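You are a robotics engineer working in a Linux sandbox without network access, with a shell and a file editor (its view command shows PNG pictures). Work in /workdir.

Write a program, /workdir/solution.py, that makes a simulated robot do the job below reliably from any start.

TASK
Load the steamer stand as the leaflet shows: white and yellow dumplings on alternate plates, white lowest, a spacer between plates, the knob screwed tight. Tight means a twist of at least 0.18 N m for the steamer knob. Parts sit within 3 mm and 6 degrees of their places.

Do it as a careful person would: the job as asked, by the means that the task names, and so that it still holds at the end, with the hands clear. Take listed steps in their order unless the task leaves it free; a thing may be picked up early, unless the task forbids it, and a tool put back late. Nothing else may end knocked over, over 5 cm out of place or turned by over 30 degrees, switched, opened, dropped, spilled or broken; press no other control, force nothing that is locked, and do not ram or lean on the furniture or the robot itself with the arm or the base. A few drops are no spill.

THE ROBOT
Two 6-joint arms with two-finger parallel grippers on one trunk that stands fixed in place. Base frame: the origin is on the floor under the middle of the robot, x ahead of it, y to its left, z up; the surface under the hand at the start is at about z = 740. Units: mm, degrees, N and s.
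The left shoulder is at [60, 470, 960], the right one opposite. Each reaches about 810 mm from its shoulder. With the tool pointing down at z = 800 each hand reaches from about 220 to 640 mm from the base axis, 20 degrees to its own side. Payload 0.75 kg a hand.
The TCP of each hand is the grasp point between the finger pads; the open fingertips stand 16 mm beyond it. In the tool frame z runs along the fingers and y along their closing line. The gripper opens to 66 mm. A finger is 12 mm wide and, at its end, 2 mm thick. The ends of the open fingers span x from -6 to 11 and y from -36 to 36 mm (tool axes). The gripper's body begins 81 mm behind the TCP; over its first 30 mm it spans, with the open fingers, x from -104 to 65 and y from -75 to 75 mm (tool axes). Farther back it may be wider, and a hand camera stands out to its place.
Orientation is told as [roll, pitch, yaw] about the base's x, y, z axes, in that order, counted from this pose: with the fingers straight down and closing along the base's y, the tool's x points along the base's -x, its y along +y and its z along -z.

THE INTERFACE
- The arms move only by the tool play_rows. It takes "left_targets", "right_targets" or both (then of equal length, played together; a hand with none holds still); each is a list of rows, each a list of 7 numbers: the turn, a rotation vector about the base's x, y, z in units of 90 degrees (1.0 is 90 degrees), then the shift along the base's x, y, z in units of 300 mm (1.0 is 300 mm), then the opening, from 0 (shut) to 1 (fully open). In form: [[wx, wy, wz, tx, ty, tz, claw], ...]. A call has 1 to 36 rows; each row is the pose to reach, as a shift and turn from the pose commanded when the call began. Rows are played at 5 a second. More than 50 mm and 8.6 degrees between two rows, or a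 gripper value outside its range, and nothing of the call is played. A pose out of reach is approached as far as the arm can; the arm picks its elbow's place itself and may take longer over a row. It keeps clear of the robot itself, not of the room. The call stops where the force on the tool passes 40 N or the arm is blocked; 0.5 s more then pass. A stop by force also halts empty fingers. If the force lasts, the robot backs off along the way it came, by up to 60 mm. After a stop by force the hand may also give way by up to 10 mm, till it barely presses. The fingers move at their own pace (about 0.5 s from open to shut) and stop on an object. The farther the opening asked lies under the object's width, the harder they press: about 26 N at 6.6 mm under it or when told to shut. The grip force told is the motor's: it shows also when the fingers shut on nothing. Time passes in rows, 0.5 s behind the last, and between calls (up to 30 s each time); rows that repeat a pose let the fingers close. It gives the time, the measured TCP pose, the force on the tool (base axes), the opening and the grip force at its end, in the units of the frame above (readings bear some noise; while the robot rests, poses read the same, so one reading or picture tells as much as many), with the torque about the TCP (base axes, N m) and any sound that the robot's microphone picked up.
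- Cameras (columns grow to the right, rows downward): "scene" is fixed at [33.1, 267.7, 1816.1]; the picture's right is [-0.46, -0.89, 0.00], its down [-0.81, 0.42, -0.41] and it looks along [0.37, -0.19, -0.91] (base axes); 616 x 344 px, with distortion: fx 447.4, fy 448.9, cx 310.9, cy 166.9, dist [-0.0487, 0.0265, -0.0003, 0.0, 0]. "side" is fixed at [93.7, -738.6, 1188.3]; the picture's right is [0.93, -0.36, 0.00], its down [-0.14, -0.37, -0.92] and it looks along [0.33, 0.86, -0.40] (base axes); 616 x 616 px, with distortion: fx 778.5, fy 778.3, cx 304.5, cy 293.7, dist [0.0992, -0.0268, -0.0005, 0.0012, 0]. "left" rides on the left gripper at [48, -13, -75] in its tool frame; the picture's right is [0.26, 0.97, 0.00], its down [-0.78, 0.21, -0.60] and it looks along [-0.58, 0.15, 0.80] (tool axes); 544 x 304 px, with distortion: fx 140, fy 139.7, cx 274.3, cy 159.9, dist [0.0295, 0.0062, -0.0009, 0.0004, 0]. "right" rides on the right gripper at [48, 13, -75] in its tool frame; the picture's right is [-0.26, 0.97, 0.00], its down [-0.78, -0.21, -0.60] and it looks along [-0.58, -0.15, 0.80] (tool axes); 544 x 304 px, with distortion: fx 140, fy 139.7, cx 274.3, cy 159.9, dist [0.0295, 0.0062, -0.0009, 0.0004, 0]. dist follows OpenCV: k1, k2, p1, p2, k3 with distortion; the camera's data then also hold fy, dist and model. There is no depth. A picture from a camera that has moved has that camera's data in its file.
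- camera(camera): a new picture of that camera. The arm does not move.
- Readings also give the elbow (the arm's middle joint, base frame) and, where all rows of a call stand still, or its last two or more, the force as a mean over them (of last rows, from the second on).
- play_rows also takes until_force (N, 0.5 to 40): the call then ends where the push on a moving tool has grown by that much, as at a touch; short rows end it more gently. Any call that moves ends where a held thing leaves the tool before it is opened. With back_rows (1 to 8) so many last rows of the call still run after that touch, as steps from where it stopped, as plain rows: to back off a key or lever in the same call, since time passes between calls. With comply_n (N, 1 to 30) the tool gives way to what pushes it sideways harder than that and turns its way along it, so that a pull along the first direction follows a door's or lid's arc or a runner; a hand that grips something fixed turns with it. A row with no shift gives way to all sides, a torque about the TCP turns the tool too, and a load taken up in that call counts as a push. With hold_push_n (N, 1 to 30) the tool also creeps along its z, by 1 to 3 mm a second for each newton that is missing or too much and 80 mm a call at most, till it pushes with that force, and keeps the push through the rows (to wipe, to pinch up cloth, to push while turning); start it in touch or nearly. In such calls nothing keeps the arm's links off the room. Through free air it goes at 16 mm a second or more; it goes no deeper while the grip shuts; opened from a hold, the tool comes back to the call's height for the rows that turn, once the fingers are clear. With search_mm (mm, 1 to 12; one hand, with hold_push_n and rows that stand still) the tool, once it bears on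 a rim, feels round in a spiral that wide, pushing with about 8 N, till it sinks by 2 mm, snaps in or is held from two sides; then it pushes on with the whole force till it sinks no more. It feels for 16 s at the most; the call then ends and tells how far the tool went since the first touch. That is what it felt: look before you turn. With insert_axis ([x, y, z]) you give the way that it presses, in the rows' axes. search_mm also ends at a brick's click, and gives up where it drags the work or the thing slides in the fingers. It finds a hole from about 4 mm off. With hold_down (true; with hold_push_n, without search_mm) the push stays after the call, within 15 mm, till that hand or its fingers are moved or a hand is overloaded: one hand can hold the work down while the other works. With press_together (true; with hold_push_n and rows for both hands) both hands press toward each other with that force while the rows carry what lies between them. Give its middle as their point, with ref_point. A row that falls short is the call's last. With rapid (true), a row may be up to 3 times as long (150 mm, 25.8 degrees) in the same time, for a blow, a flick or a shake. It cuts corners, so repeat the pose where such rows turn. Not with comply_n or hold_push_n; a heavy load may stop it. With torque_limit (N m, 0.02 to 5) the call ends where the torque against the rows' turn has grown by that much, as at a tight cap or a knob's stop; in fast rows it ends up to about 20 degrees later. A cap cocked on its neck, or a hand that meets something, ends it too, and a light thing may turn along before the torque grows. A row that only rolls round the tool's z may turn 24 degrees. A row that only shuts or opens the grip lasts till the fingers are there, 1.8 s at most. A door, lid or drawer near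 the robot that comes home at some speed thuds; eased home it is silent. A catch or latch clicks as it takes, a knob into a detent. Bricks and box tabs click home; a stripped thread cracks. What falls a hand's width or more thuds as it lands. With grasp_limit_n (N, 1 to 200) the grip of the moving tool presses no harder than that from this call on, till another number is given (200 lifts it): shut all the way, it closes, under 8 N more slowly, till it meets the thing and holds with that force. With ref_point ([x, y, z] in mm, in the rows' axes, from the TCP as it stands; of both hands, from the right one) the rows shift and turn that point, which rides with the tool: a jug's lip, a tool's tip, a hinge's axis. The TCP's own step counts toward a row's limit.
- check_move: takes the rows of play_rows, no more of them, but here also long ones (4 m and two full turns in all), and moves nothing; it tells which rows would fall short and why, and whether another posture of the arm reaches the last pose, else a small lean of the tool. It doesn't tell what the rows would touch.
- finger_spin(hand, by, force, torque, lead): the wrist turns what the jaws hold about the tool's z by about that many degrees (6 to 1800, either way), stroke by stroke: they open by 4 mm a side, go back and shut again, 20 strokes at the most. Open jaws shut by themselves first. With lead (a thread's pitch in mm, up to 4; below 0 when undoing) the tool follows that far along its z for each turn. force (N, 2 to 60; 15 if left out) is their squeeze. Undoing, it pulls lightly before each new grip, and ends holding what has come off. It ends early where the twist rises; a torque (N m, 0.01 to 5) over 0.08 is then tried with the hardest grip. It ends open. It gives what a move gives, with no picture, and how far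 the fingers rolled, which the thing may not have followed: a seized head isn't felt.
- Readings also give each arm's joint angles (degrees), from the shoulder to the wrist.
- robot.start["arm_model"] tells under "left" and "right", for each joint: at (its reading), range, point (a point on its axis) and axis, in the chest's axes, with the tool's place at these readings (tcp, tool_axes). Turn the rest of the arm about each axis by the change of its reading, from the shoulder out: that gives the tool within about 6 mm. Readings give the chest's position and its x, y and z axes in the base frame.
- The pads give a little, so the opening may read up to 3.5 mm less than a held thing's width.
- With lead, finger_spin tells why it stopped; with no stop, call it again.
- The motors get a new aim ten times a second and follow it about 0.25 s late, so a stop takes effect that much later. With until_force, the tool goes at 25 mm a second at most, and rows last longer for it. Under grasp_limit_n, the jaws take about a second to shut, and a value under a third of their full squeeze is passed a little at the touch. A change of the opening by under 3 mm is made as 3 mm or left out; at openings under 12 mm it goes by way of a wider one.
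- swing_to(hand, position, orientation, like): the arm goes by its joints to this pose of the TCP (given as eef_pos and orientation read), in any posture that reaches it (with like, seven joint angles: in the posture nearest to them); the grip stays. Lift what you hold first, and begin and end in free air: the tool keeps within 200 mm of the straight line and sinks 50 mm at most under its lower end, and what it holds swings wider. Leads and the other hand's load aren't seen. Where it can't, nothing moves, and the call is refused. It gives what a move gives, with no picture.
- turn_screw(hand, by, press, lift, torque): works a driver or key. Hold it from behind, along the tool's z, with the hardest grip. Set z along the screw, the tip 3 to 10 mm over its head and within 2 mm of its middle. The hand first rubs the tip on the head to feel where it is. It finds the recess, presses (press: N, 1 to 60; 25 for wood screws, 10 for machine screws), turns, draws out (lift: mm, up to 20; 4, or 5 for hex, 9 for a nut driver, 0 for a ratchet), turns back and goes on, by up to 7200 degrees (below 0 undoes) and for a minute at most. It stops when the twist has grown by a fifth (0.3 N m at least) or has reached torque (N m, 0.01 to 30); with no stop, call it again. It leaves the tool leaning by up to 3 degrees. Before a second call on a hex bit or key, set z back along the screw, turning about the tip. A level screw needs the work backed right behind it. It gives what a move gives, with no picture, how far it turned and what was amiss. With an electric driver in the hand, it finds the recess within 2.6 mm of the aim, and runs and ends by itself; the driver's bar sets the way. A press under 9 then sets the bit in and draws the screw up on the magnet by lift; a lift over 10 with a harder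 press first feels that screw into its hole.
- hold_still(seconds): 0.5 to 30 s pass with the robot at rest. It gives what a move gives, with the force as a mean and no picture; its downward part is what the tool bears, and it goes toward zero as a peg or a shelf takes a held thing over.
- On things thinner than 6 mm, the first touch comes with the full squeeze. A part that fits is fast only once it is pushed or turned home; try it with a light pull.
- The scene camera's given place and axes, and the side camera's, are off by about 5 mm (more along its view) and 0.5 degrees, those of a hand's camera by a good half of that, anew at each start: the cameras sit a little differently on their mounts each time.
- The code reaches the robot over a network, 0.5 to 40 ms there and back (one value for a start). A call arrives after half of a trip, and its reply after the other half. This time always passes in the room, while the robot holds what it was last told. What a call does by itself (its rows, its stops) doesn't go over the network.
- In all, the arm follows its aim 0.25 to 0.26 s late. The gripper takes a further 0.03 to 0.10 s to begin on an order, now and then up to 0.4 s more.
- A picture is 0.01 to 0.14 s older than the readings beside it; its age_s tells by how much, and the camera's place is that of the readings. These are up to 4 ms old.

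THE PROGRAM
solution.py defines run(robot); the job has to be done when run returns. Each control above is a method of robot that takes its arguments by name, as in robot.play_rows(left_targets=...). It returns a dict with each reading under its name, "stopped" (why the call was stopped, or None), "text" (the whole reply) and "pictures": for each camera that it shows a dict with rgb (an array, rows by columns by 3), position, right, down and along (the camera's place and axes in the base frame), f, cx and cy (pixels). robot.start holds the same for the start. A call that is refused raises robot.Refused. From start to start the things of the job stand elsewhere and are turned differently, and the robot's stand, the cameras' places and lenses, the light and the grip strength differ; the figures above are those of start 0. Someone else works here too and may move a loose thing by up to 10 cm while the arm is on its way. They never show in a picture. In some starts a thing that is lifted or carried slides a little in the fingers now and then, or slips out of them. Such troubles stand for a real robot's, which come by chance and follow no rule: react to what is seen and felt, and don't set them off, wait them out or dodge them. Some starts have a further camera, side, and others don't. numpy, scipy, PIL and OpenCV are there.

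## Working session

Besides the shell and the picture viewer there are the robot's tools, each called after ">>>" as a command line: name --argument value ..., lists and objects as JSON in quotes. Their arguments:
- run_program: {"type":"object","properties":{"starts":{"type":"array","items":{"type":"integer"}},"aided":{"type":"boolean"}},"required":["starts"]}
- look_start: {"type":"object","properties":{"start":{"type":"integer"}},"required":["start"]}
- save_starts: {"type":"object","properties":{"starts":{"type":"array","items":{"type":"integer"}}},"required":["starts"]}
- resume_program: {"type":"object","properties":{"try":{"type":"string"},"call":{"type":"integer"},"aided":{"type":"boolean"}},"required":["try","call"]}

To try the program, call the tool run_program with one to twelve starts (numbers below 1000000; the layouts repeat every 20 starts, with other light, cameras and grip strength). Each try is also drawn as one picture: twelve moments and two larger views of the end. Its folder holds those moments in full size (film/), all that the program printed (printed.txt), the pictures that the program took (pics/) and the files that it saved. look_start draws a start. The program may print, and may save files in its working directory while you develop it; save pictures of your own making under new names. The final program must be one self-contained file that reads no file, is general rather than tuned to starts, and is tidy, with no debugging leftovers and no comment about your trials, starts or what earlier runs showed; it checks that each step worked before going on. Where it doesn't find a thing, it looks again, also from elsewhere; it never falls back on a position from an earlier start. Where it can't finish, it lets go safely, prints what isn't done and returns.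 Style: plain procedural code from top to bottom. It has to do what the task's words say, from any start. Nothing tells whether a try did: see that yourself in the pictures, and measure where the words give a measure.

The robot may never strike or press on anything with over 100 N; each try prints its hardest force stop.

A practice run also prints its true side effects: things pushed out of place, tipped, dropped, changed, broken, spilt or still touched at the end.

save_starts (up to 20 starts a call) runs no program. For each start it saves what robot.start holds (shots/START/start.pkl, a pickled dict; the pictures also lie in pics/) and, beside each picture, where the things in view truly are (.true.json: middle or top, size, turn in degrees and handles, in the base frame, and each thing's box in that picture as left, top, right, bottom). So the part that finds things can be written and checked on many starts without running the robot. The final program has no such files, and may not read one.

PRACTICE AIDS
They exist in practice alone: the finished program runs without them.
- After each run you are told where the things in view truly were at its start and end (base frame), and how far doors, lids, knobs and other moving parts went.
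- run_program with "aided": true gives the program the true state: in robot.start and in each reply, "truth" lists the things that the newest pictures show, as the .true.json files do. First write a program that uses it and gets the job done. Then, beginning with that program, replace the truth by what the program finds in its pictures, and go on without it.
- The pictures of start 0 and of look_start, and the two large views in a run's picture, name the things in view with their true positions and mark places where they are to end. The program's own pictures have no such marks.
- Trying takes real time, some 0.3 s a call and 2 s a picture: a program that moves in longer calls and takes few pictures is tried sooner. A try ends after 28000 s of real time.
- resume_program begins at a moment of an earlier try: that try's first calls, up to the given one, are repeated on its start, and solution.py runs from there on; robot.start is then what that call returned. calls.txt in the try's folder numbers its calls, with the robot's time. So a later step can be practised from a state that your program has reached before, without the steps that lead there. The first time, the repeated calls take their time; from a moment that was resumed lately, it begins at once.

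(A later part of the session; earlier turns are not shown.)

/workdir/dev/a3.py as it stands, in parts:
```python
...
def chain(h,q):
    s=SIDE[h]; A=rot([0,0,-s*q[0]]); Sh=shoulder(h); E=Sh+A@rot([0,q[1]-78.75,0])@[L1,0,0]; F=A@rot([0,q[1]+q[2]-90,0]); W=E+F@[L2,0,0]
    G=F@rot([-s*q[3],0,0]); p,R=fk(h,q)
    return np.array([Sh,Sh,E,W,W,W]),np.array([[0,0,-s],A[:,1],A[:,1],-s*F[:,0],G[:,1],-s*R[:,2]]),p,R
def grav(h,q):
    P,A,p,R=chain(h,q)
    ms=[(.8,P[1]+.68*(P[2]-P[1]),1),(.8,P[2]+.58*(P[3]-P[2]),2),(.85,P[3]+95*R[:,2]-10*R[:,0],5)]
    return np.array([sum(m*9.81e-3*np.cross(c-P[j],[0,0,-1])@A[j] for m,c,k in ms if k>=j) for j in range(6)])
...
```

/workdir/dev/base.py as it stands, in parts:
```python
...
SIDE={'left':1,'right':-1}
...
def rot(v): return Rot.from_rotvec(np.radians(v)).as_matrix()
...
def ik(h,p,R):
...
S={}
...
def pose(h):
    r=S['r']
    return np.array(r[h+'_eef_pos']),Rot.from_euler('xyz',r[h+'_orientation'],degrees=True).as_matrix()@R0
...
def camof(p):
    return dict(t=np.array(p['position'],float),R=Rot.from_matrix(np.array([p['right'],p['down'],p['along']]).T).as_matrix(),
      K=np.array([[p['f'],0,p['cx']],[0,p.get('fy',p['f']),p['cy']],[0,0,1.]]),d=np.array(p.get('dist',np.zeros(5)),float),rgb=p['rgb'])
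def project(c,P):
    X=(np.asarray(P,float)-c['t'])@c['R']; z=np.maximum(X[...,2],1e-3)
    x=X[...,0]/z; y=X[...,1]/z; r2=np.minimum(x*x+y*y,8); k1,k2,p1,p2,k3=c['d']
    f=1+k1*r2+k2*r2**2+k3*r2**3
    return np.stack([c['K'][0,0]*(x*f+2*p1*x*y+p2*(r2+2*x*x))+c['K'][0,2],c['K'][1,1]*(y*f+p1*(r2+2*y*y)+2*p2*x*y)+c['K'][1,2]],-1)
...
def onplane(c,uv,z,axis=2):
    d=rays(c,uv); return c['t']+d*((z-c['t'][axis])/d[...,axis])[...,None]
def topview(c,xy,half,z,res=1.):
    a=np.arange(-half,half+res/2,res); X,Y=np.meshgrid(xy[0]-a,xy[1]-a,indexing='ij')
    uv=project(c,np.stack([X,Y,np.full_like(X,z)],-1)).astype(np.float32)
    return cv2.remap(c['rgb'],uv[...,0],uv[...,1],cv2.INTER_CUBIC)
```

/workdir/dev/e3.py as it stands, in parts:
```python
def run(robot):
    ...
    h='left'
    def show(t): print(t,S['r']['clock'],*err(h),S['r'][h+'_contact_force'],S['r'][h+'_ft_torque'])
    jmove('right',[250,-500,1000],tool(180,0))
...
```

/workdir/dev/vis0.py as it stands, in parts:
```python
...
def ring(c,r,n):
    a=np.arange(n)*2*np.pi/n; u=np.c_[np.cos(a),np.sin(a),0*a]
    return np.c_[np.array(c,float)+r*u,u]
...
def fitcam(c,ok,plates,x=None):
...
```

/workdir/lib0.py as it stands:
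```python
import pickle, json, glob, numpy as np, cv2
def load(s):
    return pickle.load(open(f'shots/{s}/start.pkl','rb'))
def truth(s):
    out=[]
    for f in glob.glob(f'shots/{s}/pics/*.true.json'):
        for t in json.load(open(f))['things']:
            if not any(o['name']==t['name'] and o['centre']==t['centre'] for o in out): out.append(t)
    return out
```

>>> run_program --starts '[0]' --aided true

```text
start 0: the program crashed; ended at 49 s after 48 calls; force stops 0; side effects: none; picture: runs/005_start0/film.png
truly, at the start (base frame, mm): steamer stand middle [384.0, 64.0, 826.0], turned -95.0 degrees; steamer plate middle [266.0, 275.0, 754.0], turned -90.0 degrees; white dumpling middle [351.0, -130.0, 759.0], turned 5.0 degrees; white dumpling middle [330.0, -186.0, 759.0], turned 31.0 degrees; white dumpling middle [308.0, -239.0, 759.0], turned -72.0 degrees; brass spacer middle [286.0, 122.0, 750.0], turned -115.0 degrees; steamer plate middle [457.0, 266.0, 754.0], turned -60.0 degrees; yellow dumpling middle [457.0, -170.0, 759.0], turned -18.0 degrees; yellow dumpling middle [437.0, -223.0, 759.0], turned -177.0 degrees; yellow dumpling middle [417.0, -279.0, 759.0], turned 103.0 degrees; brass spacer middle [272.0, 78.0, 750.0], turned -75.0 degrees; steamer plate middle [258.0, 474.0, 754.0], turned -40.0 degrees; white dumpling middle [404.0, -151.0, 759.0], turned -142.0 degrees; white dumpling middle [383.0, -203.0, 759.0], turned -8.0 degrees; white dumpling middle [363.0, -257.0, 759.0], turned 32.0 degrees; brass spacer middle [308.0, -52.0, 750.0], turned -90.0 degrees
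truly, at the end (base frame, mm): steamer stand middle [384.0, 64.0, 826.0], turned -95.0 degrees; steamer plate middle [266.0, 275.0, 754.0], turned -90.0 degrees; white dumpling middle [351.0, -130.0, 759.0], turned 5.0 degrees; white dumpling middle [330.0, -186.0, 759.0], turned 31.0 degrees; white dumpling middle [308.0, -239.0, 759.0], turned -72.0 degrees; brass spacer middle [286.0, 122.0, 750.0], turned -115.0 degrees; steamer plate middle [457.0, 266.0, 754.0], turned -60.0 degrees; yellow dumpling middle [457.0, -170.0, 759.0], turned -18.0 degrees; yellow dumpling middle [437.0, -223.0, 759.0], turned -177.0 degrees; yellow dumpling middle [417.0, -279.0, 759.0], turned 103.0 degrees; brass spacer middle [272.0, 78.0, 750.0], turned -75.0 degrees; steamer plate middle [258.0, 474.0, 754.0], turned -40.0 degrees; white dumpling middle [404.0, -151.0, 759.0], turned -142.0 degrees; white dumpling middle [383.0, -203.0, 759.0], turned -8.0 degrees; white dumpling middle [363.0, -257.0, 759.0], turned 32.0 degrees; brass spacer middle [308.0, -52.0, 750.0], turned -90.0 degrees
4 0.86] [ 0.25  1.98 -1.99  1.74  2.98 -1.77] [3.7, -9.3, -1.4] [0.04, 0.07, 0.12]
z 1 [0.3 0.2 0. ] 35.4 [ -1.9   0.4 -11.9] [2.87 1.59 0.68] [ 0.25  2.05 -1.9   1.64  2.85 -1.82] [3.9, -10.2, -3.3] [-0.08, -0.06, -0.07]
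z 3 [ 0.1  0.5 -0.4] 36.1 [ -1.8   0.9 -15.3] [3.08 1.73 0.6 ] [ 0.25  2.26 -1.62  1.44  2.68 -1.68] [1.6, -3.2, -5.0] [-0.19, -0.11, -0.18]
z -1 [0.1 0.  0. ] 36.9 [ -1.7   0.9 -14.3] [3.08 1.73 0.6 ] [ 0.25  2.19 -1.72  1.54  2.81 -1.83] [1.9, -4.4, -4.2] [-0.14, -0.13, -0.15]
z -1 [0.1 0.1 0. ] 37.6 [ -1.6   1.  -13.3] [3.08 1.73 0.6 ] [ 0.25  2.12 -1.81  1.64  2.93 -1.97] [2.0, -6.3, -2.9] [0.05, -0.04, 0.0]
z -1 [0.1 0.1 0. ] 38.3 [ -1.5   1.1 -12.3] [3.08 1.73 0.6 ] [ 0.25  2.05 -1.9   1.74  3.05 -2.12] [3.2, -8.2, -2.4] [0.18, 0.04, 0.11]
z -3 [ 0.  -0.5  0.3] 39.0 [-1.5  0.6 -9. ] [2.79 1.61 0.72] [ 0.25  1.84 -2.18  1.94  3.22 -2.26] [3.4, -9.4, 0.0] [0.21, 0.18, 0.23]
z -10 [ 0.4 -0.4 -3.1] 39.7 [-1.1  0.2 -2.1] [2.02 1.21 0.73] [ 0.15  1.09 -2.15  1.98  3.03 -2.26] [3.5, -6.4, 1.9] [0.22, 0.13, 0.21]
z 10 [-0.8  2.3 -1. ] 40.4 [ -1.9   2.5 -13.1] [2.98 1.66 0.54] [ 0.15  1.84 -1.38  1.64  2.52 -1.86] [-2.2, 3.5, -5.6] [-0.24, -0.13, -0.2]
hold 42.9 [ -1.9   2.7 -13.1] [3.   1.75 0.54] [ 0.15  1.84 -1.38  1.64  2.62 -1.96] [-2.6, 3.9, -5.4] [-0.22, -0.12, -0.21]
hold 45.4 [ -1.9   2.7 -13.1] [3.   1.75 0.54] [ 0.15  1.84 -1.38  1.64  2.62 -1.96] [-1.3, 3.3, -6.2] [-0.23, -0.11, -0.2]
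up 46.5 [ -1.1   0.2 -19. ] [3.54 1.91 0.71] [ 0.15  2.82 -1.68  0.99  2.8  -1.37] [0.3, 0.1, -7.3] [-0.21, -0.15, -0.14]
same 47.2 [ -1.1   0.2 -18.6] [3.54 1.91 0.71] [ 0.15  2.82 -1.78  1.09  2.9  -1.37] [0.6, -0.6, -7.8] [-0.23, -0.15, -0.18]
same 48.0 [ -1.1   0.2 -18.6] [3.54 1.91 0.71] [ 0.15  2.82 -1.78  1.09  2.9  -1.37] [-0.2, -0.8, -7.5] [-0.23, -0.17, -0.17]
same 48.7 [ -1.1   0.2 -18.6] [3.54 1.91 0.71] [ 0.15  2.82 -1.78  1.09  2.9  -1.37] [-0.5, -0.8, -8.0] [-0.23, -0.17, -0.17]
Traceback (most recent call last):
  File "solution.py", line 106, in run
    jmove(h,np.add(P,[0,0,50]),R,hold=0); show('arr')
    ~~~~~^^^^^^^^^^^^^^^^^^^^^^^^^^^^^^^
  File "solution.py", line 66, in jmove
    P=[fk(h,q0+(q1-q0)*k/n) for k in range(n+1)]
                ~~^~~
TypeError: unsupported operand type(s) for -: 'NoneType' and 'float'
```

```bash
cd /workdir; head -62 runs/005_start0/printed.txt
```

```text
zero 4.3 [0. 0. 0.] [0. 0. 0.] [-0.06 -0.03 -0.01  0.02 -0.06 -0.05] [1.9, -2.0, 0.9] [0.0, -0.03, 0.0]
left hand would fall short: row 1 (row 1: the arm is stretched; short by 438.0 mm and 0.0 degrees; no clear posture reaches the last pose from here)
arr 10.0 [0.7 1.1 5.3] [1.18 1.14 1.5 ] [-0.05  0.82 -2.78  1.39  3.7  -1.27] [-1.0, 2.0, 3.0] [0.08, 0.17, 0.14]
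down 11.2 [-0.1  0.5  5.9] [1.26 1.11 0.86] [ 0.05  0.34 -2.38  2.34  3.12 -2.46] [1.0, -2.0, 4.3] [0.23, 0.14, 0.21]
hold 12.2 [-0.4  0.8  5.3] [1.26 1.11 0.76] [ 0.05  0.34 -2.28  2.24  3.12 -2.46] [1.5, -1.4, 5.9] [0.22, 0.11, 0.21]
hold 13.2 [-0.4  0.8  5.3] [1.26 1.11 0.76] [ 0.05  0.34 -2.28  2.24  3.12 -2.46] [0.7, -2.2, 5.8] [0.22, 0.15, 0.21]
hold 14.2 [-0.4  0.8  5.3] [1.26 1.11 0.76] [ 0.05  0.34 -2.28  2.24  3.12 -2.46] [0.2, -2.4, 5.6] [0.22, 0.17, 0.22]
same 14.9 [-0.4  0.8  5.3] [1.26 1.11 0.76] [ 0.05  0.34 -2.28  2.24  3.12 -2.46] [1.3, -1.9, 5.2] [0.21, 0.16, 0.21]
same 15.6 [-0.4  0.8  5.3] [1.26 1.11 0.76] [ 0.05  0.34 -2.28  2.24  3.12 -2.46] [0.9, -1.9, 4.8] [0.22, 0.13, 0.22]
same 16.3 [-0.4  0.8  5.3] [1.26 1.11 0.76] [ 0.05  0.34 -2.28  2.24  3.12 -2.46] [0.8, -2.3, 5.1] [0.23, 0.12, 0.22]
same10 19.0 [-0.4  0.8  5.3] [1.26 1.11 0.76] [ 0.05  0.34 -2.28  2.24  3.12 -2.46] [1.3, -2.1, 4.9] [0.24, 0.17, 0.24]
x 1 [ 0.2 -0.4 -0.6] 19.7 [-1.2  0.4  4.7] [1.33 1.09 0.82] [ 0.17  0.36 -2.15  2.17  3.16 -2.31] [-3.0, 0.4, 3.7] [0.28, 0.06, 0.22]
x 1 [ 0.3  0.5 -0.9] 20.4 [-1.9  0.9  3.8] [1.51 1.15 0.75] [ 0.18  0.38 -2.02  2.11  3.19 -2.25] [-3.6, 5.8, 2.3] [0.17, 0.02, 0.12]
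x 1 [ 1.3  1.2 -1.2] 21.2 [-1.6  2.1  2.6] [1.69 1.2  0.77] [ 0.1   0.4  -1.89  2.05  3.12 -2.3 ] [-5.4, 8.1, -0.6] [0.29, -0.02, 0.18]
x 3 [ 2.3  1.2 -1.5] 21.9 [-2.3  3.3  1.1] [1.87 1.25 0.8 ] [ 0.14  0.26 -1.5   1.96  3.12 -2.14] [-7.7, 10.5, 0.8] [0.27, 0.0, 0.23]
x -1 [ 0.3 -0.1  0. ] 22.6 [-1.   3.2  1.1] [1.79 1.27 0.74] [ 0.02  0.34 -1.63  2.02  2.99 -2.29] [-4.3, 5.7, 1.5] [0.25, 0.04, 0.16]
x -1 [0. 0. 0.] 23.3 [0.  3.2 1.1] [1.79 1.27 0.74] [-0.09  0.52 -1.76  2.09  2.96 -2.45] [-1.9, 3.1, 2.1] [0.27, 0.07, 0.18]
x -1 [-0.5 -0.4  0. ] 24.0 [0.5 2.8 1.1] [1.72 1.3  0.87] [-0.2   0.6  -1.89  2.15  2.92 -2.4 ] [-0.6, 2.3, 2.2] [0.15, 0.08, 0.12]
x -3 [-3.  -2.4  0. ] 24.7 [0.5 0.4 1.1] [1.46 1.26 0.68] [-0.05  0.84 -2.28  2.24  2.82 -2.46] [3.0, -2.0, 4.1] [-0.11, 0.07, -0.07]
x -10 [-9.1 -0.1 -6.8] 25.4 [ 1.4  0.3 -5.7] [2.05 1.62 0.76] [-0.21  1.61 -2.21  2.33  2.56 -2.58] [5.3, -7.8, 0.5] [-0.26, 0.05, -0.17]
x 10 [5.7 3.9 0.1] 26.1 [-2.9  4.2 -5.6] [2.43 1.51 0.87] [ 0.15  0.84 -1.08  1.84  2.92 -1.86] [-5.4, 7.4, -1.9] [0.21, 0.09, 0.25]
y 1 [ 0.2 -0.4  0.4] 26.9 [-2.7  2.8 -5.2] [2.33 1.43 0.81] [ 0.21  1.   -1.33  1.78  2.93 -1.89] [-1.8, 2.7, -0.2] [0.2, 0.19, 0.23]
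y 1 [0.7 0.4 0.1] 27.6 [-2.   2.2 -5.1] [2.25 1.46 0.85] [ 0.17  1.15 -1.58  1.82  2.94 -1.92] [-1.2, 1.1, 0.0] [0.19, 0.13, 0.22]
y 1 [ 0.1 -0.2  0.1] 28.3 [-1.9  1.  -5. ] [2.25 1.46 0.85] [ 0.23  1.31 -1.83  1.86  3.04 -1.95] [0.5, -2.3, 1.0] [0.28, 0.12, 0.23]
y 3 [ 1.1  1.7 -2.1] 29.0 [-0.8 -0.3 -7.1] [2.35 1.53 0.91] [ 0.2   1.68 -2.18  1.99  2.96 -2.03] [3.5, -9.8, 1.3] [0.21, 0.16, 0.26]
y -1 [ 0.   0.  -0.1] 29.7 [-0.8  0.7 -7.2] [2.36 1.53 0.81] [ 0.15  1.52 -1.93  1.95  2.85 -2.01] [2.9, -6.8, 0.7] [0.15, 0.15, 0.18]
y -1 [0. 0. 0.] 30.4 [-0.8  1.7 -7.2] [2.36 1.53 0.81] [ 0.09  1.37 -1.68  1.91  2.75 -1.98] [2.0, -2.3, -0.7] [-0.01, 0.12, 0.07]
y -1 [0. 0. 0.] 31.1 [-0.8  2.7 -7.2] [2.36 1.53 0.81] [ 0.03  1.31 -1.43  1.86  2.64 -1.95] [1.0, 1.7, -2.2] [-0.12, 0.1, -0.06]
y -3 [ 0.2 -2.2  3.8] 31.9 [-0.6  3.5 -3.4] [2.05 1.31 0.82] [-0.05  0.84 -1.28  1.74  2.62 -1.86] [-4.0, 10.8, -2.0] [-0.27, -0.06, -0.18]
y -10 [-0.1 -9.9  4.6] 32.6 [-0.7  3.6  1.2] [1.63 1.01 0.88] [-0.02  0.25 -1.31  1.5   2.64 -1.73] [-6.1, 13.4, -1.1] [-0.23, -0.11, -0.22]
y 10 [-1.2  6.1 -9.2] 33.3 [-1.9 -0.3 -8. ] [2.61 1.56 0.8 ] [ 0.35  1.84 -2.28  1.94  3.22 -2.06] [4.4, -11.6, 0.6] [0.21, 0.13, 0.25]
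z 1 [-0.3  0.5 -0.9] 34.0 [-2.2  0.2 -9.9] [2.71 1.64 0.86] [ 0.25  1.91 -2.09  1.84  3.1  -1.91] [5.1, -13.0, -0.1] [0.21, 0.11, 0.2]
z 1 [0. 0. 0.] 34.7 [ -2.2   0.2 -10.9] [2.71 1.64 0.86] [ 0.25  1.98 -1.99  1.74  2.98 -1.77] [3.7, -9.3, -1.4] [0.04, 0.07, 0.12]
z 1 [0.3 0.2 0. ] 35.4 [ -1.9   0.4 -11.9] [2.87 1.59 0.68] [ 0.25  2.05 -1.9   1.64  2.85 -1.82] [3.9, -10.2, -3.3] [-0.08, -0.06, -0.07]
z 3 [ 0.1  0.5 -0.4] 36.1 [ -1.8   0.9 -15.3] [3.08 1.73 0.6 ] [ 0.25  2.26 -1.62  1.44  2.68 -1.68] [1.6, -3.2, -5.0] [-0.19, -0.11, -0.18]
z -1 [0.1 0.  0. ] 36.9 [ -1.7   0.9 -14.3] [3.08 1.73 0.6 ] [ 0.25  2.19 -1.72  1.54  2.81 -1.83] [1.9, -4.4, -4.2] [-0.14, -0.13, -0.15]
z -1 [0.1 0.1 0. ] 37.6 [ -1.6   1.  -13.3] [3.08 1.73 0.6 ] [ 0.25  2.12 -1.81  1.64  2.93 -1.97] [2.0, -6.3, -2.9] [0.05, -0.04, 0.0]
z -1 [0.1 0.1 0. ] 38.3 [ -1.5   1.1 -12.3] [3.08 1.73 0.6 ] [ 0.25  2.05 -1.9   1.74  3.05 -2.12] [3.2, -8.2, -2.4] [0.18, 0.04, 0.11]
z -3 [ 0.  -0.5  0.3] 39.0 [-1.5  0.6 -9. ] [2.79 1.61 0.72] [ 0.25  1.84 -2.18  1.94  3.22 -2.26] [3.4, -9.4, 0.0] [0.21, 0.18, 0.23]
z -10 [ 0.4 -0.4 -3.1] 39.7 [-1.1  0.2 -2.1] [2.02 1.21 0.73] [ 0.15  1.09 -2.15  1.98  3.03 -2.26] [3.5, -6.4, 1.9] [0.22, 0.13, 0.21]
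z 10 [-0.8  2.3 -1. ] 40.4 [ -1.9   2.5 -13.1] [2.98 1.66 0.54] [ 0.15  1.84 -1.38  1.64  2.52 -1.86] [-2.2, 3.5, -5.6] [-0.24, -0.13, -0.2]
hold 42.9 [ -1.9   2.7 -13.1] [3.   1.75 0.54] [ 0.15  1.84 -1.38  1.64  2.62 -1.96] [-2.6, 3.9, -5.4] [-0.22, -0.12, -0.21]
hold 45.4 [ -1.9   2.7 -13.1] [3.   1.75 0.54] [ 0.15  1.84 -1.38  1.64  2.62 -1.96] [-1.3, 3.3, -6.2] [-0.23, -0.11, -0.2]
up 46.5 [ -1.1   0.2 -19. ] [3.54 1.91 0.71] [ 0.15  2.82 -1.68  0.99  2.8  -1.37] [0.3, 0.1, -7.3] [-0.21, -0.15, -0.14]
same 47.2 [ -1.1   0.2 -18.6] [3.54 1.91 0.71] [ 0.15  2.82 -1.78  1.09  2.9  -1.37] [0.6, -0.6, -7.8] [-0.23, -0.15, -0.18]
same 48.0 [ -1.1   0.2 -18.6] [3.54 1.91 0.71] [ 0.15  2.82 -1.78  1.09  2.9  -1.37] [-0.2, -0.8, -7.5] [-0.23, -0.17, -0.17]
same 48.7 [ -1.1   0.2 -18.6] [3.54 1.91 0.71] [ 0.15  2.82 -1.78  1.09  2.9  -1.37] [-0.5, -0.8, -8.0] [-0.23, -0.17, -0.17]
Traceback (most recent call last):
  File "solution.py", line 106, in run
    jmove(h,np.add(P,[0,0,50]),R,hold=0); show('arr')
    ~~~~~^^^^^^^^^^^^^^^^^^^^^^^^^^^^^^^
  File "solution.py", line 66, in jmove
    P=[fk(h,q0+(q1-q0)*k/n) for k in range(n+1)]
                ~~^~~
TypeError: unsupported operand type(s) for -: 'NoneType' and 'float'
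```

```bash
cd /workdir; python3 -c "
import sys; sys.path.insert(0,'dev')
from base import *
L=pickle.load(open('runs/004_start0/log.pkl','rb'))
C=[camof(r['pictures'][t]) for t,r,c in L if t in SIDE]
def best(P,n,half):
    o=[]
    for c in sorted(C,key=lambda c:np.linalg.norm(c['t']-P)):
        u,v=project(c,P)
        if half<u<544-half and 15<v<125: o.append(cv2.resize(cv2.getRectSubPix(c['rgb'],(2*half,2*half),(u,v)),(300,300),interpolation=cv2.INTER_CUBIC))
    return np.hstack(o[:n])
cv2.imwrite('v/a.png',np.vstack([best([384,64,905],5,40),best([385,-205,759],5,70),best([260,-20,750],5,50)])[...,::-1])
"
```

```text
(no output)
```

View /workdir/v/a.png

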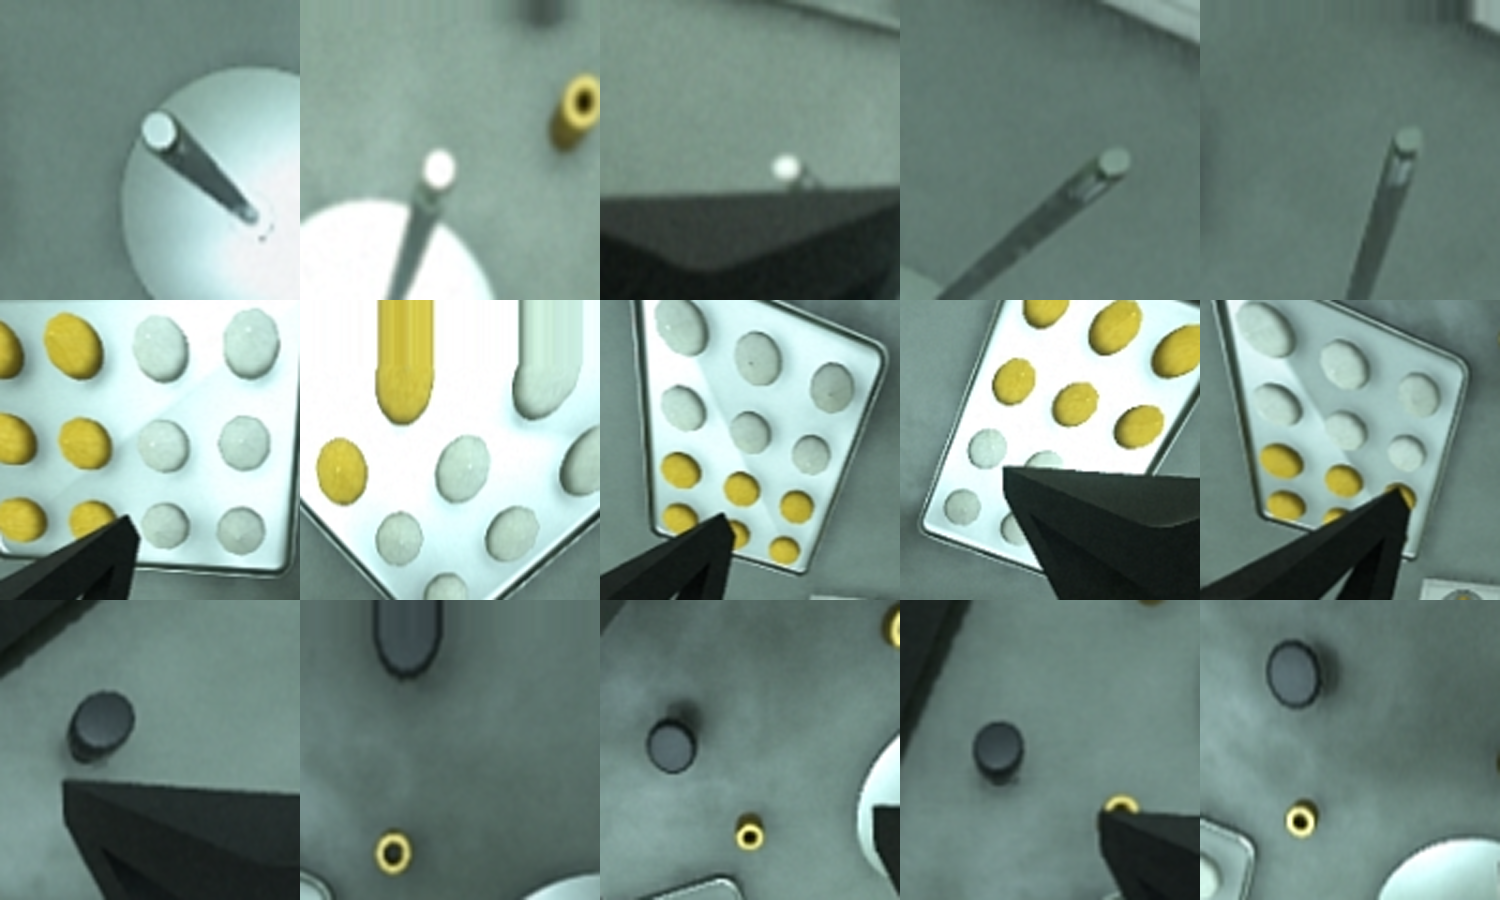

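```bash
cd /workdir; cat > dev/a5.py <<'E'
from vis0 import *
from lib0 import *
L=pickle.load(open('runs/004_start0/log.pkl','rb'))
V=[r['pictures']['side'] for t,r,c in L if t=='side']
c=camof(V[0]); c['rgb']=np.median([v['rgb'] for v in V[:30]],0).astype(np.uint8)
pl=[(266,275,0),(457,266,30),(258,474,50),(481.8,483,90.6)]
f=fitcam(c,np.ones((616,616),np.float32),pl); print(f['x'],f['res'])
def sil(c,prof,p,R=np.eye(3),Z=10,half=30,cen=None):
    cen=project(c,p+R[:,2]*prof[-1][1]/2 if cen is None else cen)
    M=np.array([[1/Z,0,cen[0]-half],[0,1/Z,cen[1]-half]])
    im=cv2.warpAffine(c['rgb'],M,(2*half*Z,)*2,flags=cv2.INTER_CUBIC|cv2.WARP_INVERSE_MAP)
    im=(255*(im/255.)**.6).astype(np.uint8)
    m=np.zeros(im.shape[:2],np.uint8)
    U=[(project(c,p+ring([0,0,h],r,48)[:,:3]@R.T)-cen+half)*Z for r,h in prof]
    for a,b in zip(U,U[1:]): cv2.fillConvexPoly(m,cv2.convexHull(np.r_[a,b].round().astype(np.int32)),1)
    for k in cv2.findContours(m,cv2.RETR_LIST,cv2.CHAIN_APPROX_NONE)[0]:
        for x,y in k[::4,0]: im[y,x]=(255,0,0)
    for x,y in U[-1].round().astype(int): cv2.circle(im,(x,y),1,(255,0,0),-1)
    return cv2.resize(im,(500,500),interpolation=cv2.INTER_AREA)
KN=[(9,0),(9,12),(14,22),(14,32),(13,34)]
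DU=[(11,0),(15,4),(16.7,10),(16,15),(12,21),(5,26),(2.5,28),(1,31)]
SP=[(9,0),(9,20)]
ST=[(66,0),(66,3),(11,3.1),(11,10),(4,10.1),(4,173)]
pk=onplane(c,(188.7,401),757); pk[2]=740
pd=onplane(c,(525.5,497.5),756); pd[2]=744
ps=onplane(c,(258.5,396),750); ps[2]=740
pt=onplane(c,(289,346),742); pt[2]=740
print(pk,pd,ps,pt)
c2=camof(load(2)['pictures']['side']); p2=onplane(c2,(223,385),754); a=rot([0,0,128])@rot([0,90,0])
cv2.imwrite('v/a.png',np.vstack([np.hstack([sil(c,KN,pk),sil(c,DU,pd),sil(c,SP,ps,half=20)]),np.hstack([sil(c,ST,pt,cen=pt,half=60,Z=5),sil(c,ST,pt,cen=pt+[0,0,160],half=20),sil(c2,KN,p2-a[:,2]*18,a)])])[...,::-1])
E
PYTHONPATH=. python3 dev/a5.py
```

```text
Traceback (most recent call last):
  File "/workdir/dev/a5.py", line 1, in <module>
    from vis0 import *
  File "/workdir/dev/vis0.py", line 2, in <module>
    from base import *
  File "/workdir/dev/base.py", line 1, in <module>
    import numpy as np, cv2, pickle, time
ModuleNotFoundError: No module named 'cv2'
```

View /workdir/v/a.png

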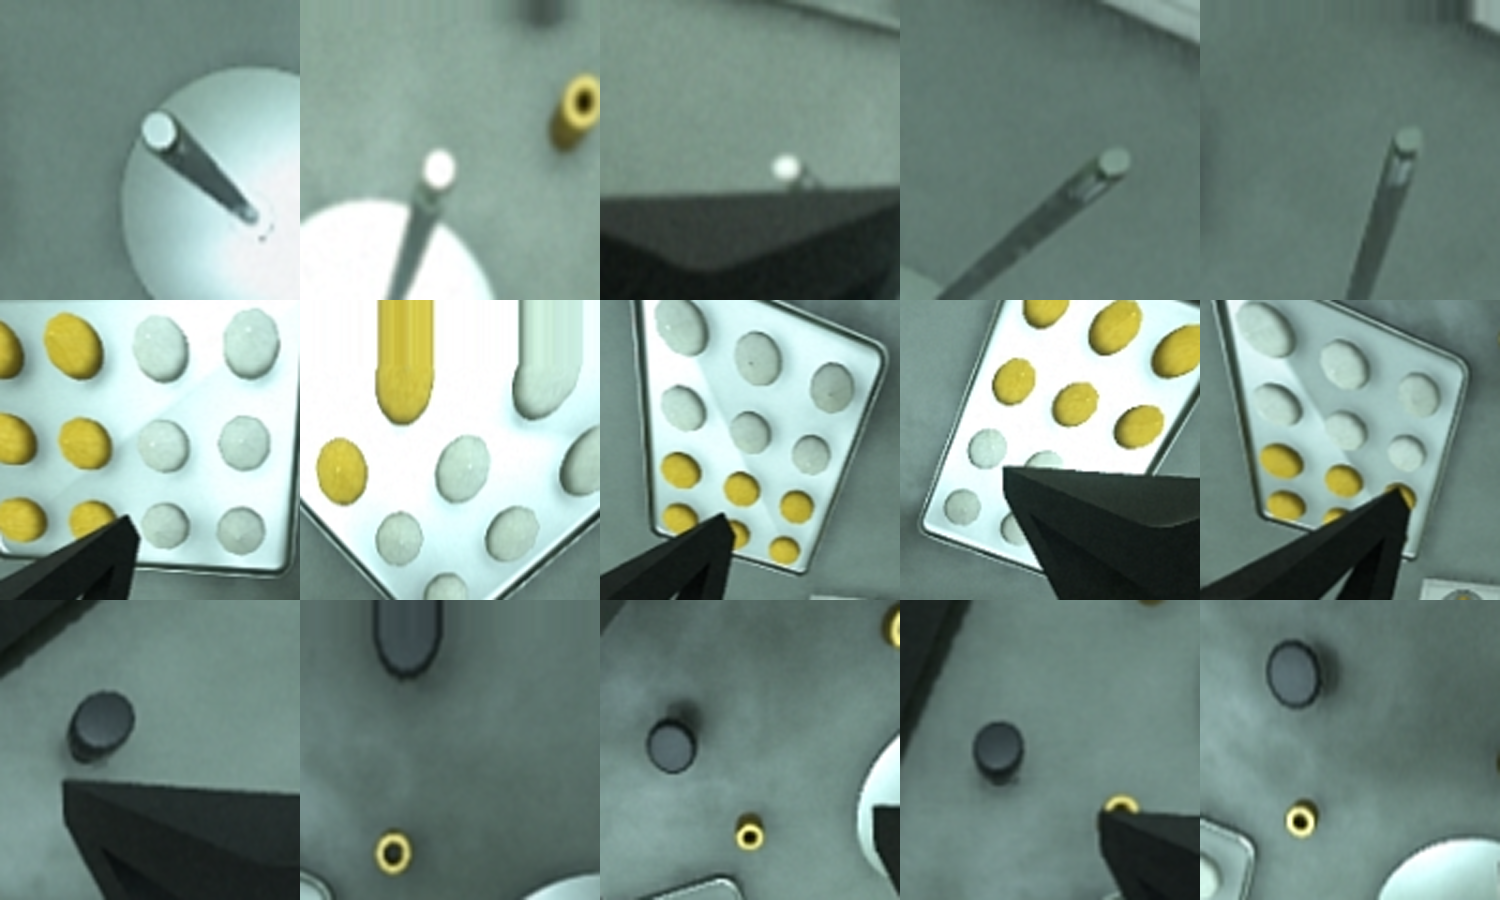

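```bash
cd /workdir; cp lib0.py dev/; python3 dev/a5.py
```

```text
[ 2.59 -1.48 -3.17 -0.29  0.05 -0.08] 0.29214800525232976
[232.91 -30.39 740.  ] [ 469.77 -287.36  744.  ] [308.08 -35.98 740.  ] [384.3   78.05 740.  ]
```

View /workdir/v/a.png

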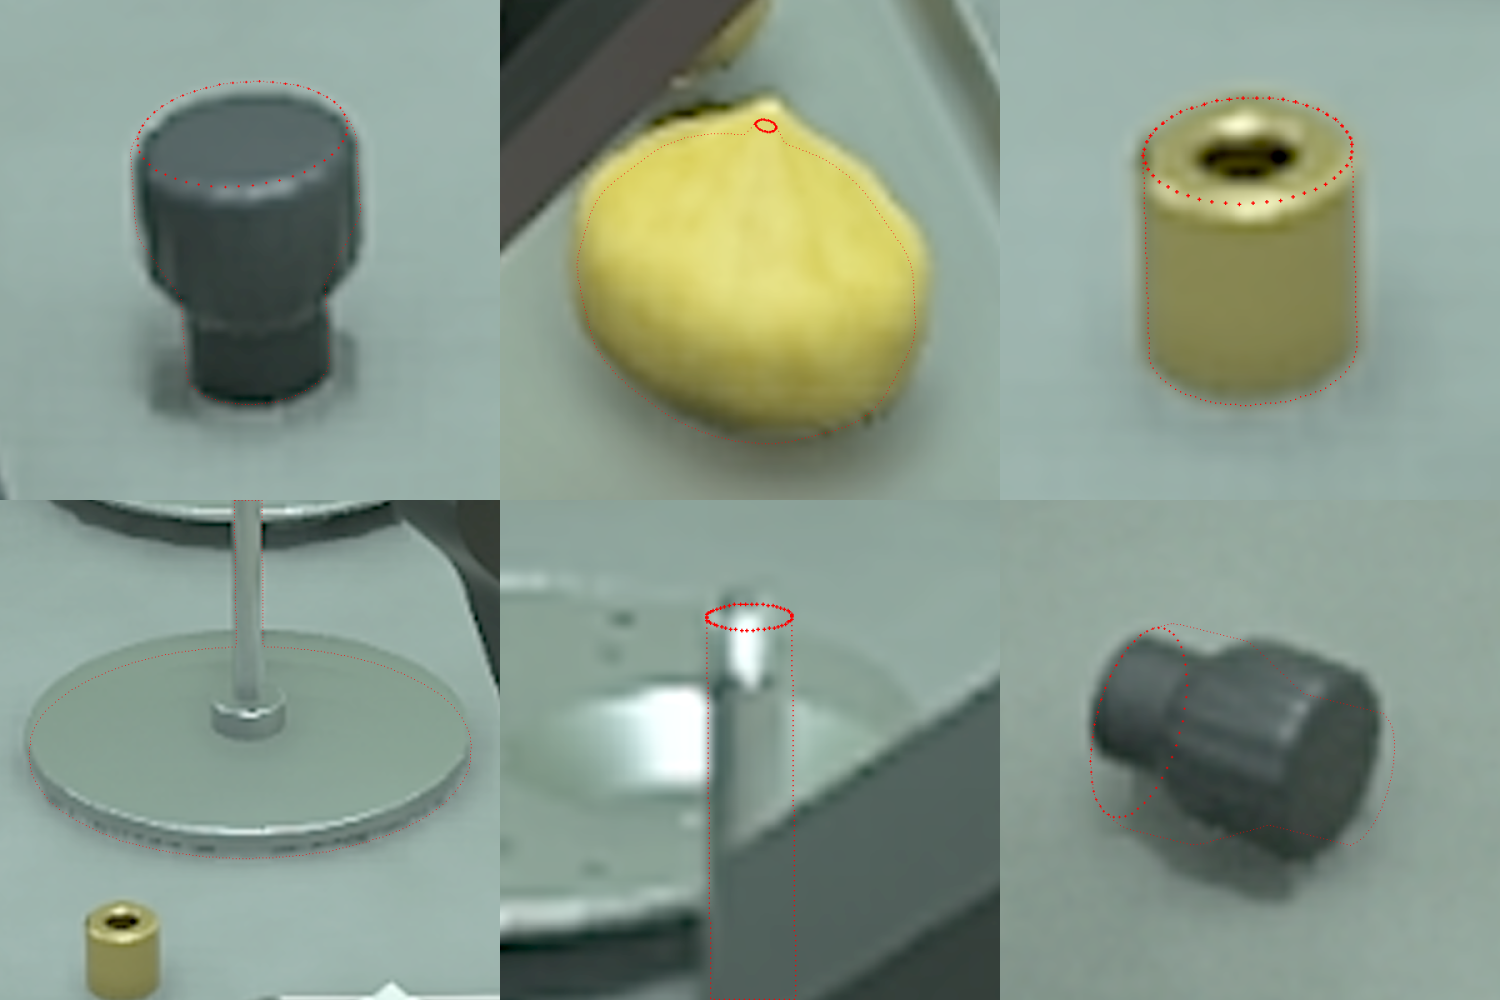

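```bash
cd /workdir; cat > dev/a6.py <<'E'
from a3 import *
from lib0 import *
L=pickle.load(open('runs/004_start0/log.pkl','rb'))
for h in SIDE:
    D=[]
    for a,b in zip(L[1:],L[2:]):
        if b[0]!='' or np.allclose(a[2][h][0],b[2][h][0]): continue
        S['r']=a[1]; qp=ik(h,*pose(h)); S['r']=b[1]; q=ik(h,*pose(h))
        if q is None or qp is None or q[2]<45: continue
        P,A,p,R=chain(h,q); F=np.array(b[1][h+'_contact_force']); M=np.array(b[1][h+'_ft_torque'])
        tau=np.array([A[j]@(np.cross((p-P[j])/1000,F)+M) for j in range(6)])
        dq=q-qp
        if np.allclose(a[2][h][1],b[2][h][1]):
            u=b[2][h][0]-a[2][h][0]; d2=q-ik(h,p-u*.3,R); dq=np.where(d2*dq>0,d2*3,0)
        D.append((q,dq,b[2][h],grav(h,q),tau))
    dq=np.array([d[1] for d in D]); m=abs(dq)>3; G=np.array([d[3] for d in D]); Q=np.array([d[0] for d in D]); tau=np.array([d[4] for d in D])
    def dev(z): return np.array([ik(h,d[2][0]+z[:3],rot(z[3:6])@d[2][1]) for d in D])-Q
    def f(z): return (dev(z)-z[6:12]*G-(z[12:18]+z[18:24]*abs(G))*np.sign(dq))*m
    for on in ([1,1,1,0],[1,1,1,1]):
      on=np.repeat(on,6)
      s=least_squares(lambda z:np.r_[f(z*on).ravel(),z*.01],np.zeros(24),loss='soft_l1',f_scale=.1)
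      print(h,len(D)); print(s.x.reshape(4,6)); r=f(s.x*on); print('res',[round(1.5*np.median(abs(r[m[:,j],j])),3) for j in range(6)])
    print('grav',G.mean(0),G.std(0))
    print('tau+',[round(np.median(tau[dq[:,j]>3,j]),2) for j in range(6)],'tau-',[round(np.median(tau[dq[:,j]<-3,j]),2) for j in range(6)])
print([[t['yaw'] for t in truth(s) if 'stand' in t['name']] for s in range(20)])
cv2.imwrite('v/a.png',np.hstack([topview(camof(load(s)['pictures']['scene']),(200,0),700,833,2) for s in (3,5)])[...,::-1])
E
python3 dev/a6.py
```

```text
left 92
[[ -0.53  -0.37   8.52  -0.17   0.36   1.47]
 [ -0.    -0.14  -0.09  -2.05  -1.85 472.86]
 [  0.16   0.98   0.46   0.27   0.26   0.69]
 [  0.     0.     0.     0.     0.     0.  ]]
res [np.float64(0.487), np.float64(0.625), np.float64(0.397), np.float64(0.513), np.float64(0.437), np.float64(0.559)]
left 92
[[  -0.32   -0.41    8.31   -0.17    0.38    1.54]
 [  -0.     -0.12   -0.09   -1.4    -1.81  448.42]
 [   0.16    1.07   -0.09   -0.05    0.26    0.93]
 [   0.     -0.02    0.16    2.16    0.03 -115.29]]
res [np.float64(0.455), np.float64(0.618), np.float64(0.378), np.float64(0.476), np.float64(0.44), np.float64(0.632)]
grav [ 0.    5.08  3.49  0.07 -0.12  0.  ] [0.   1.41 0.41 0.18 0.16 0.  ]
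tau+ [np.float64(-0.3), np.float64(-1.14), np.float64(-1.69), np.float64(0.03), np.float64(-0.5), np.float64(-0.01)] tau- [np.float64(0.24), np.float64(1.27), np.float64(1.77), np.float64(-0.19), np.float64(0.14), np.float64(0.01)]
right 82
[[ 0.59  6.62 13.51  1.23 -0.35  0.83]
 [ 0.   -0.17 -0.42  2.17 -0.88  0.4 ]
 [ 0.16  0.99  0.68  0.36  0.45  0.52]
 [ 0.    0.    0.    0.    0.    0.  ]]
res [np.float64(0.368), np.float64(0.609), np.float64(0.95), np.float64(0.709), np.float64(1.588), np.float64(1.808)]
right 82
[[   0.27    6.17   12.7     1.15   -0.24    0.75]
 [  -0.     -0.18   -0.36    2.21   -1.06   -5.23]
 [   0.17   -0.01   -1.56    0.47    0.22    1.11]
 [   0.      0.15    0.61   -0.43    2.64 -257.97]]
res [np.float64(0.369), np.float64(0.556), np.float64(0.988), np.float64(0.65), np.float64(1.605), np.float64(1.552)]
grav [0.   7.03 3.82 0.03 0.06 0.  ] [0.   1.35 0.22 0.23 0.15 0.  ]
tau+ [np.float64(-0.16), np.float64(0.62), np.float64(-2.35), np.float64(0.33), np.float64(0.53), np.float64(0.02)] tau- [np.float64(-0.0), np.float64(0.59), np.float64(2.9), np.float64(-0.25), np.float64(-0.4), np.float64(-0.03)]
[[-95.0], [-74.0], [-98.0], [-108.0], [-116.0], [-86.0], [-70.0], [-72.0], [-75.0], [-98.0], [-89.0], [-86.0], [-101.0], [43.0], [-60.0], [-81.0], [-93.0], [-89.0], [-100.0], [-102.0]]
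```

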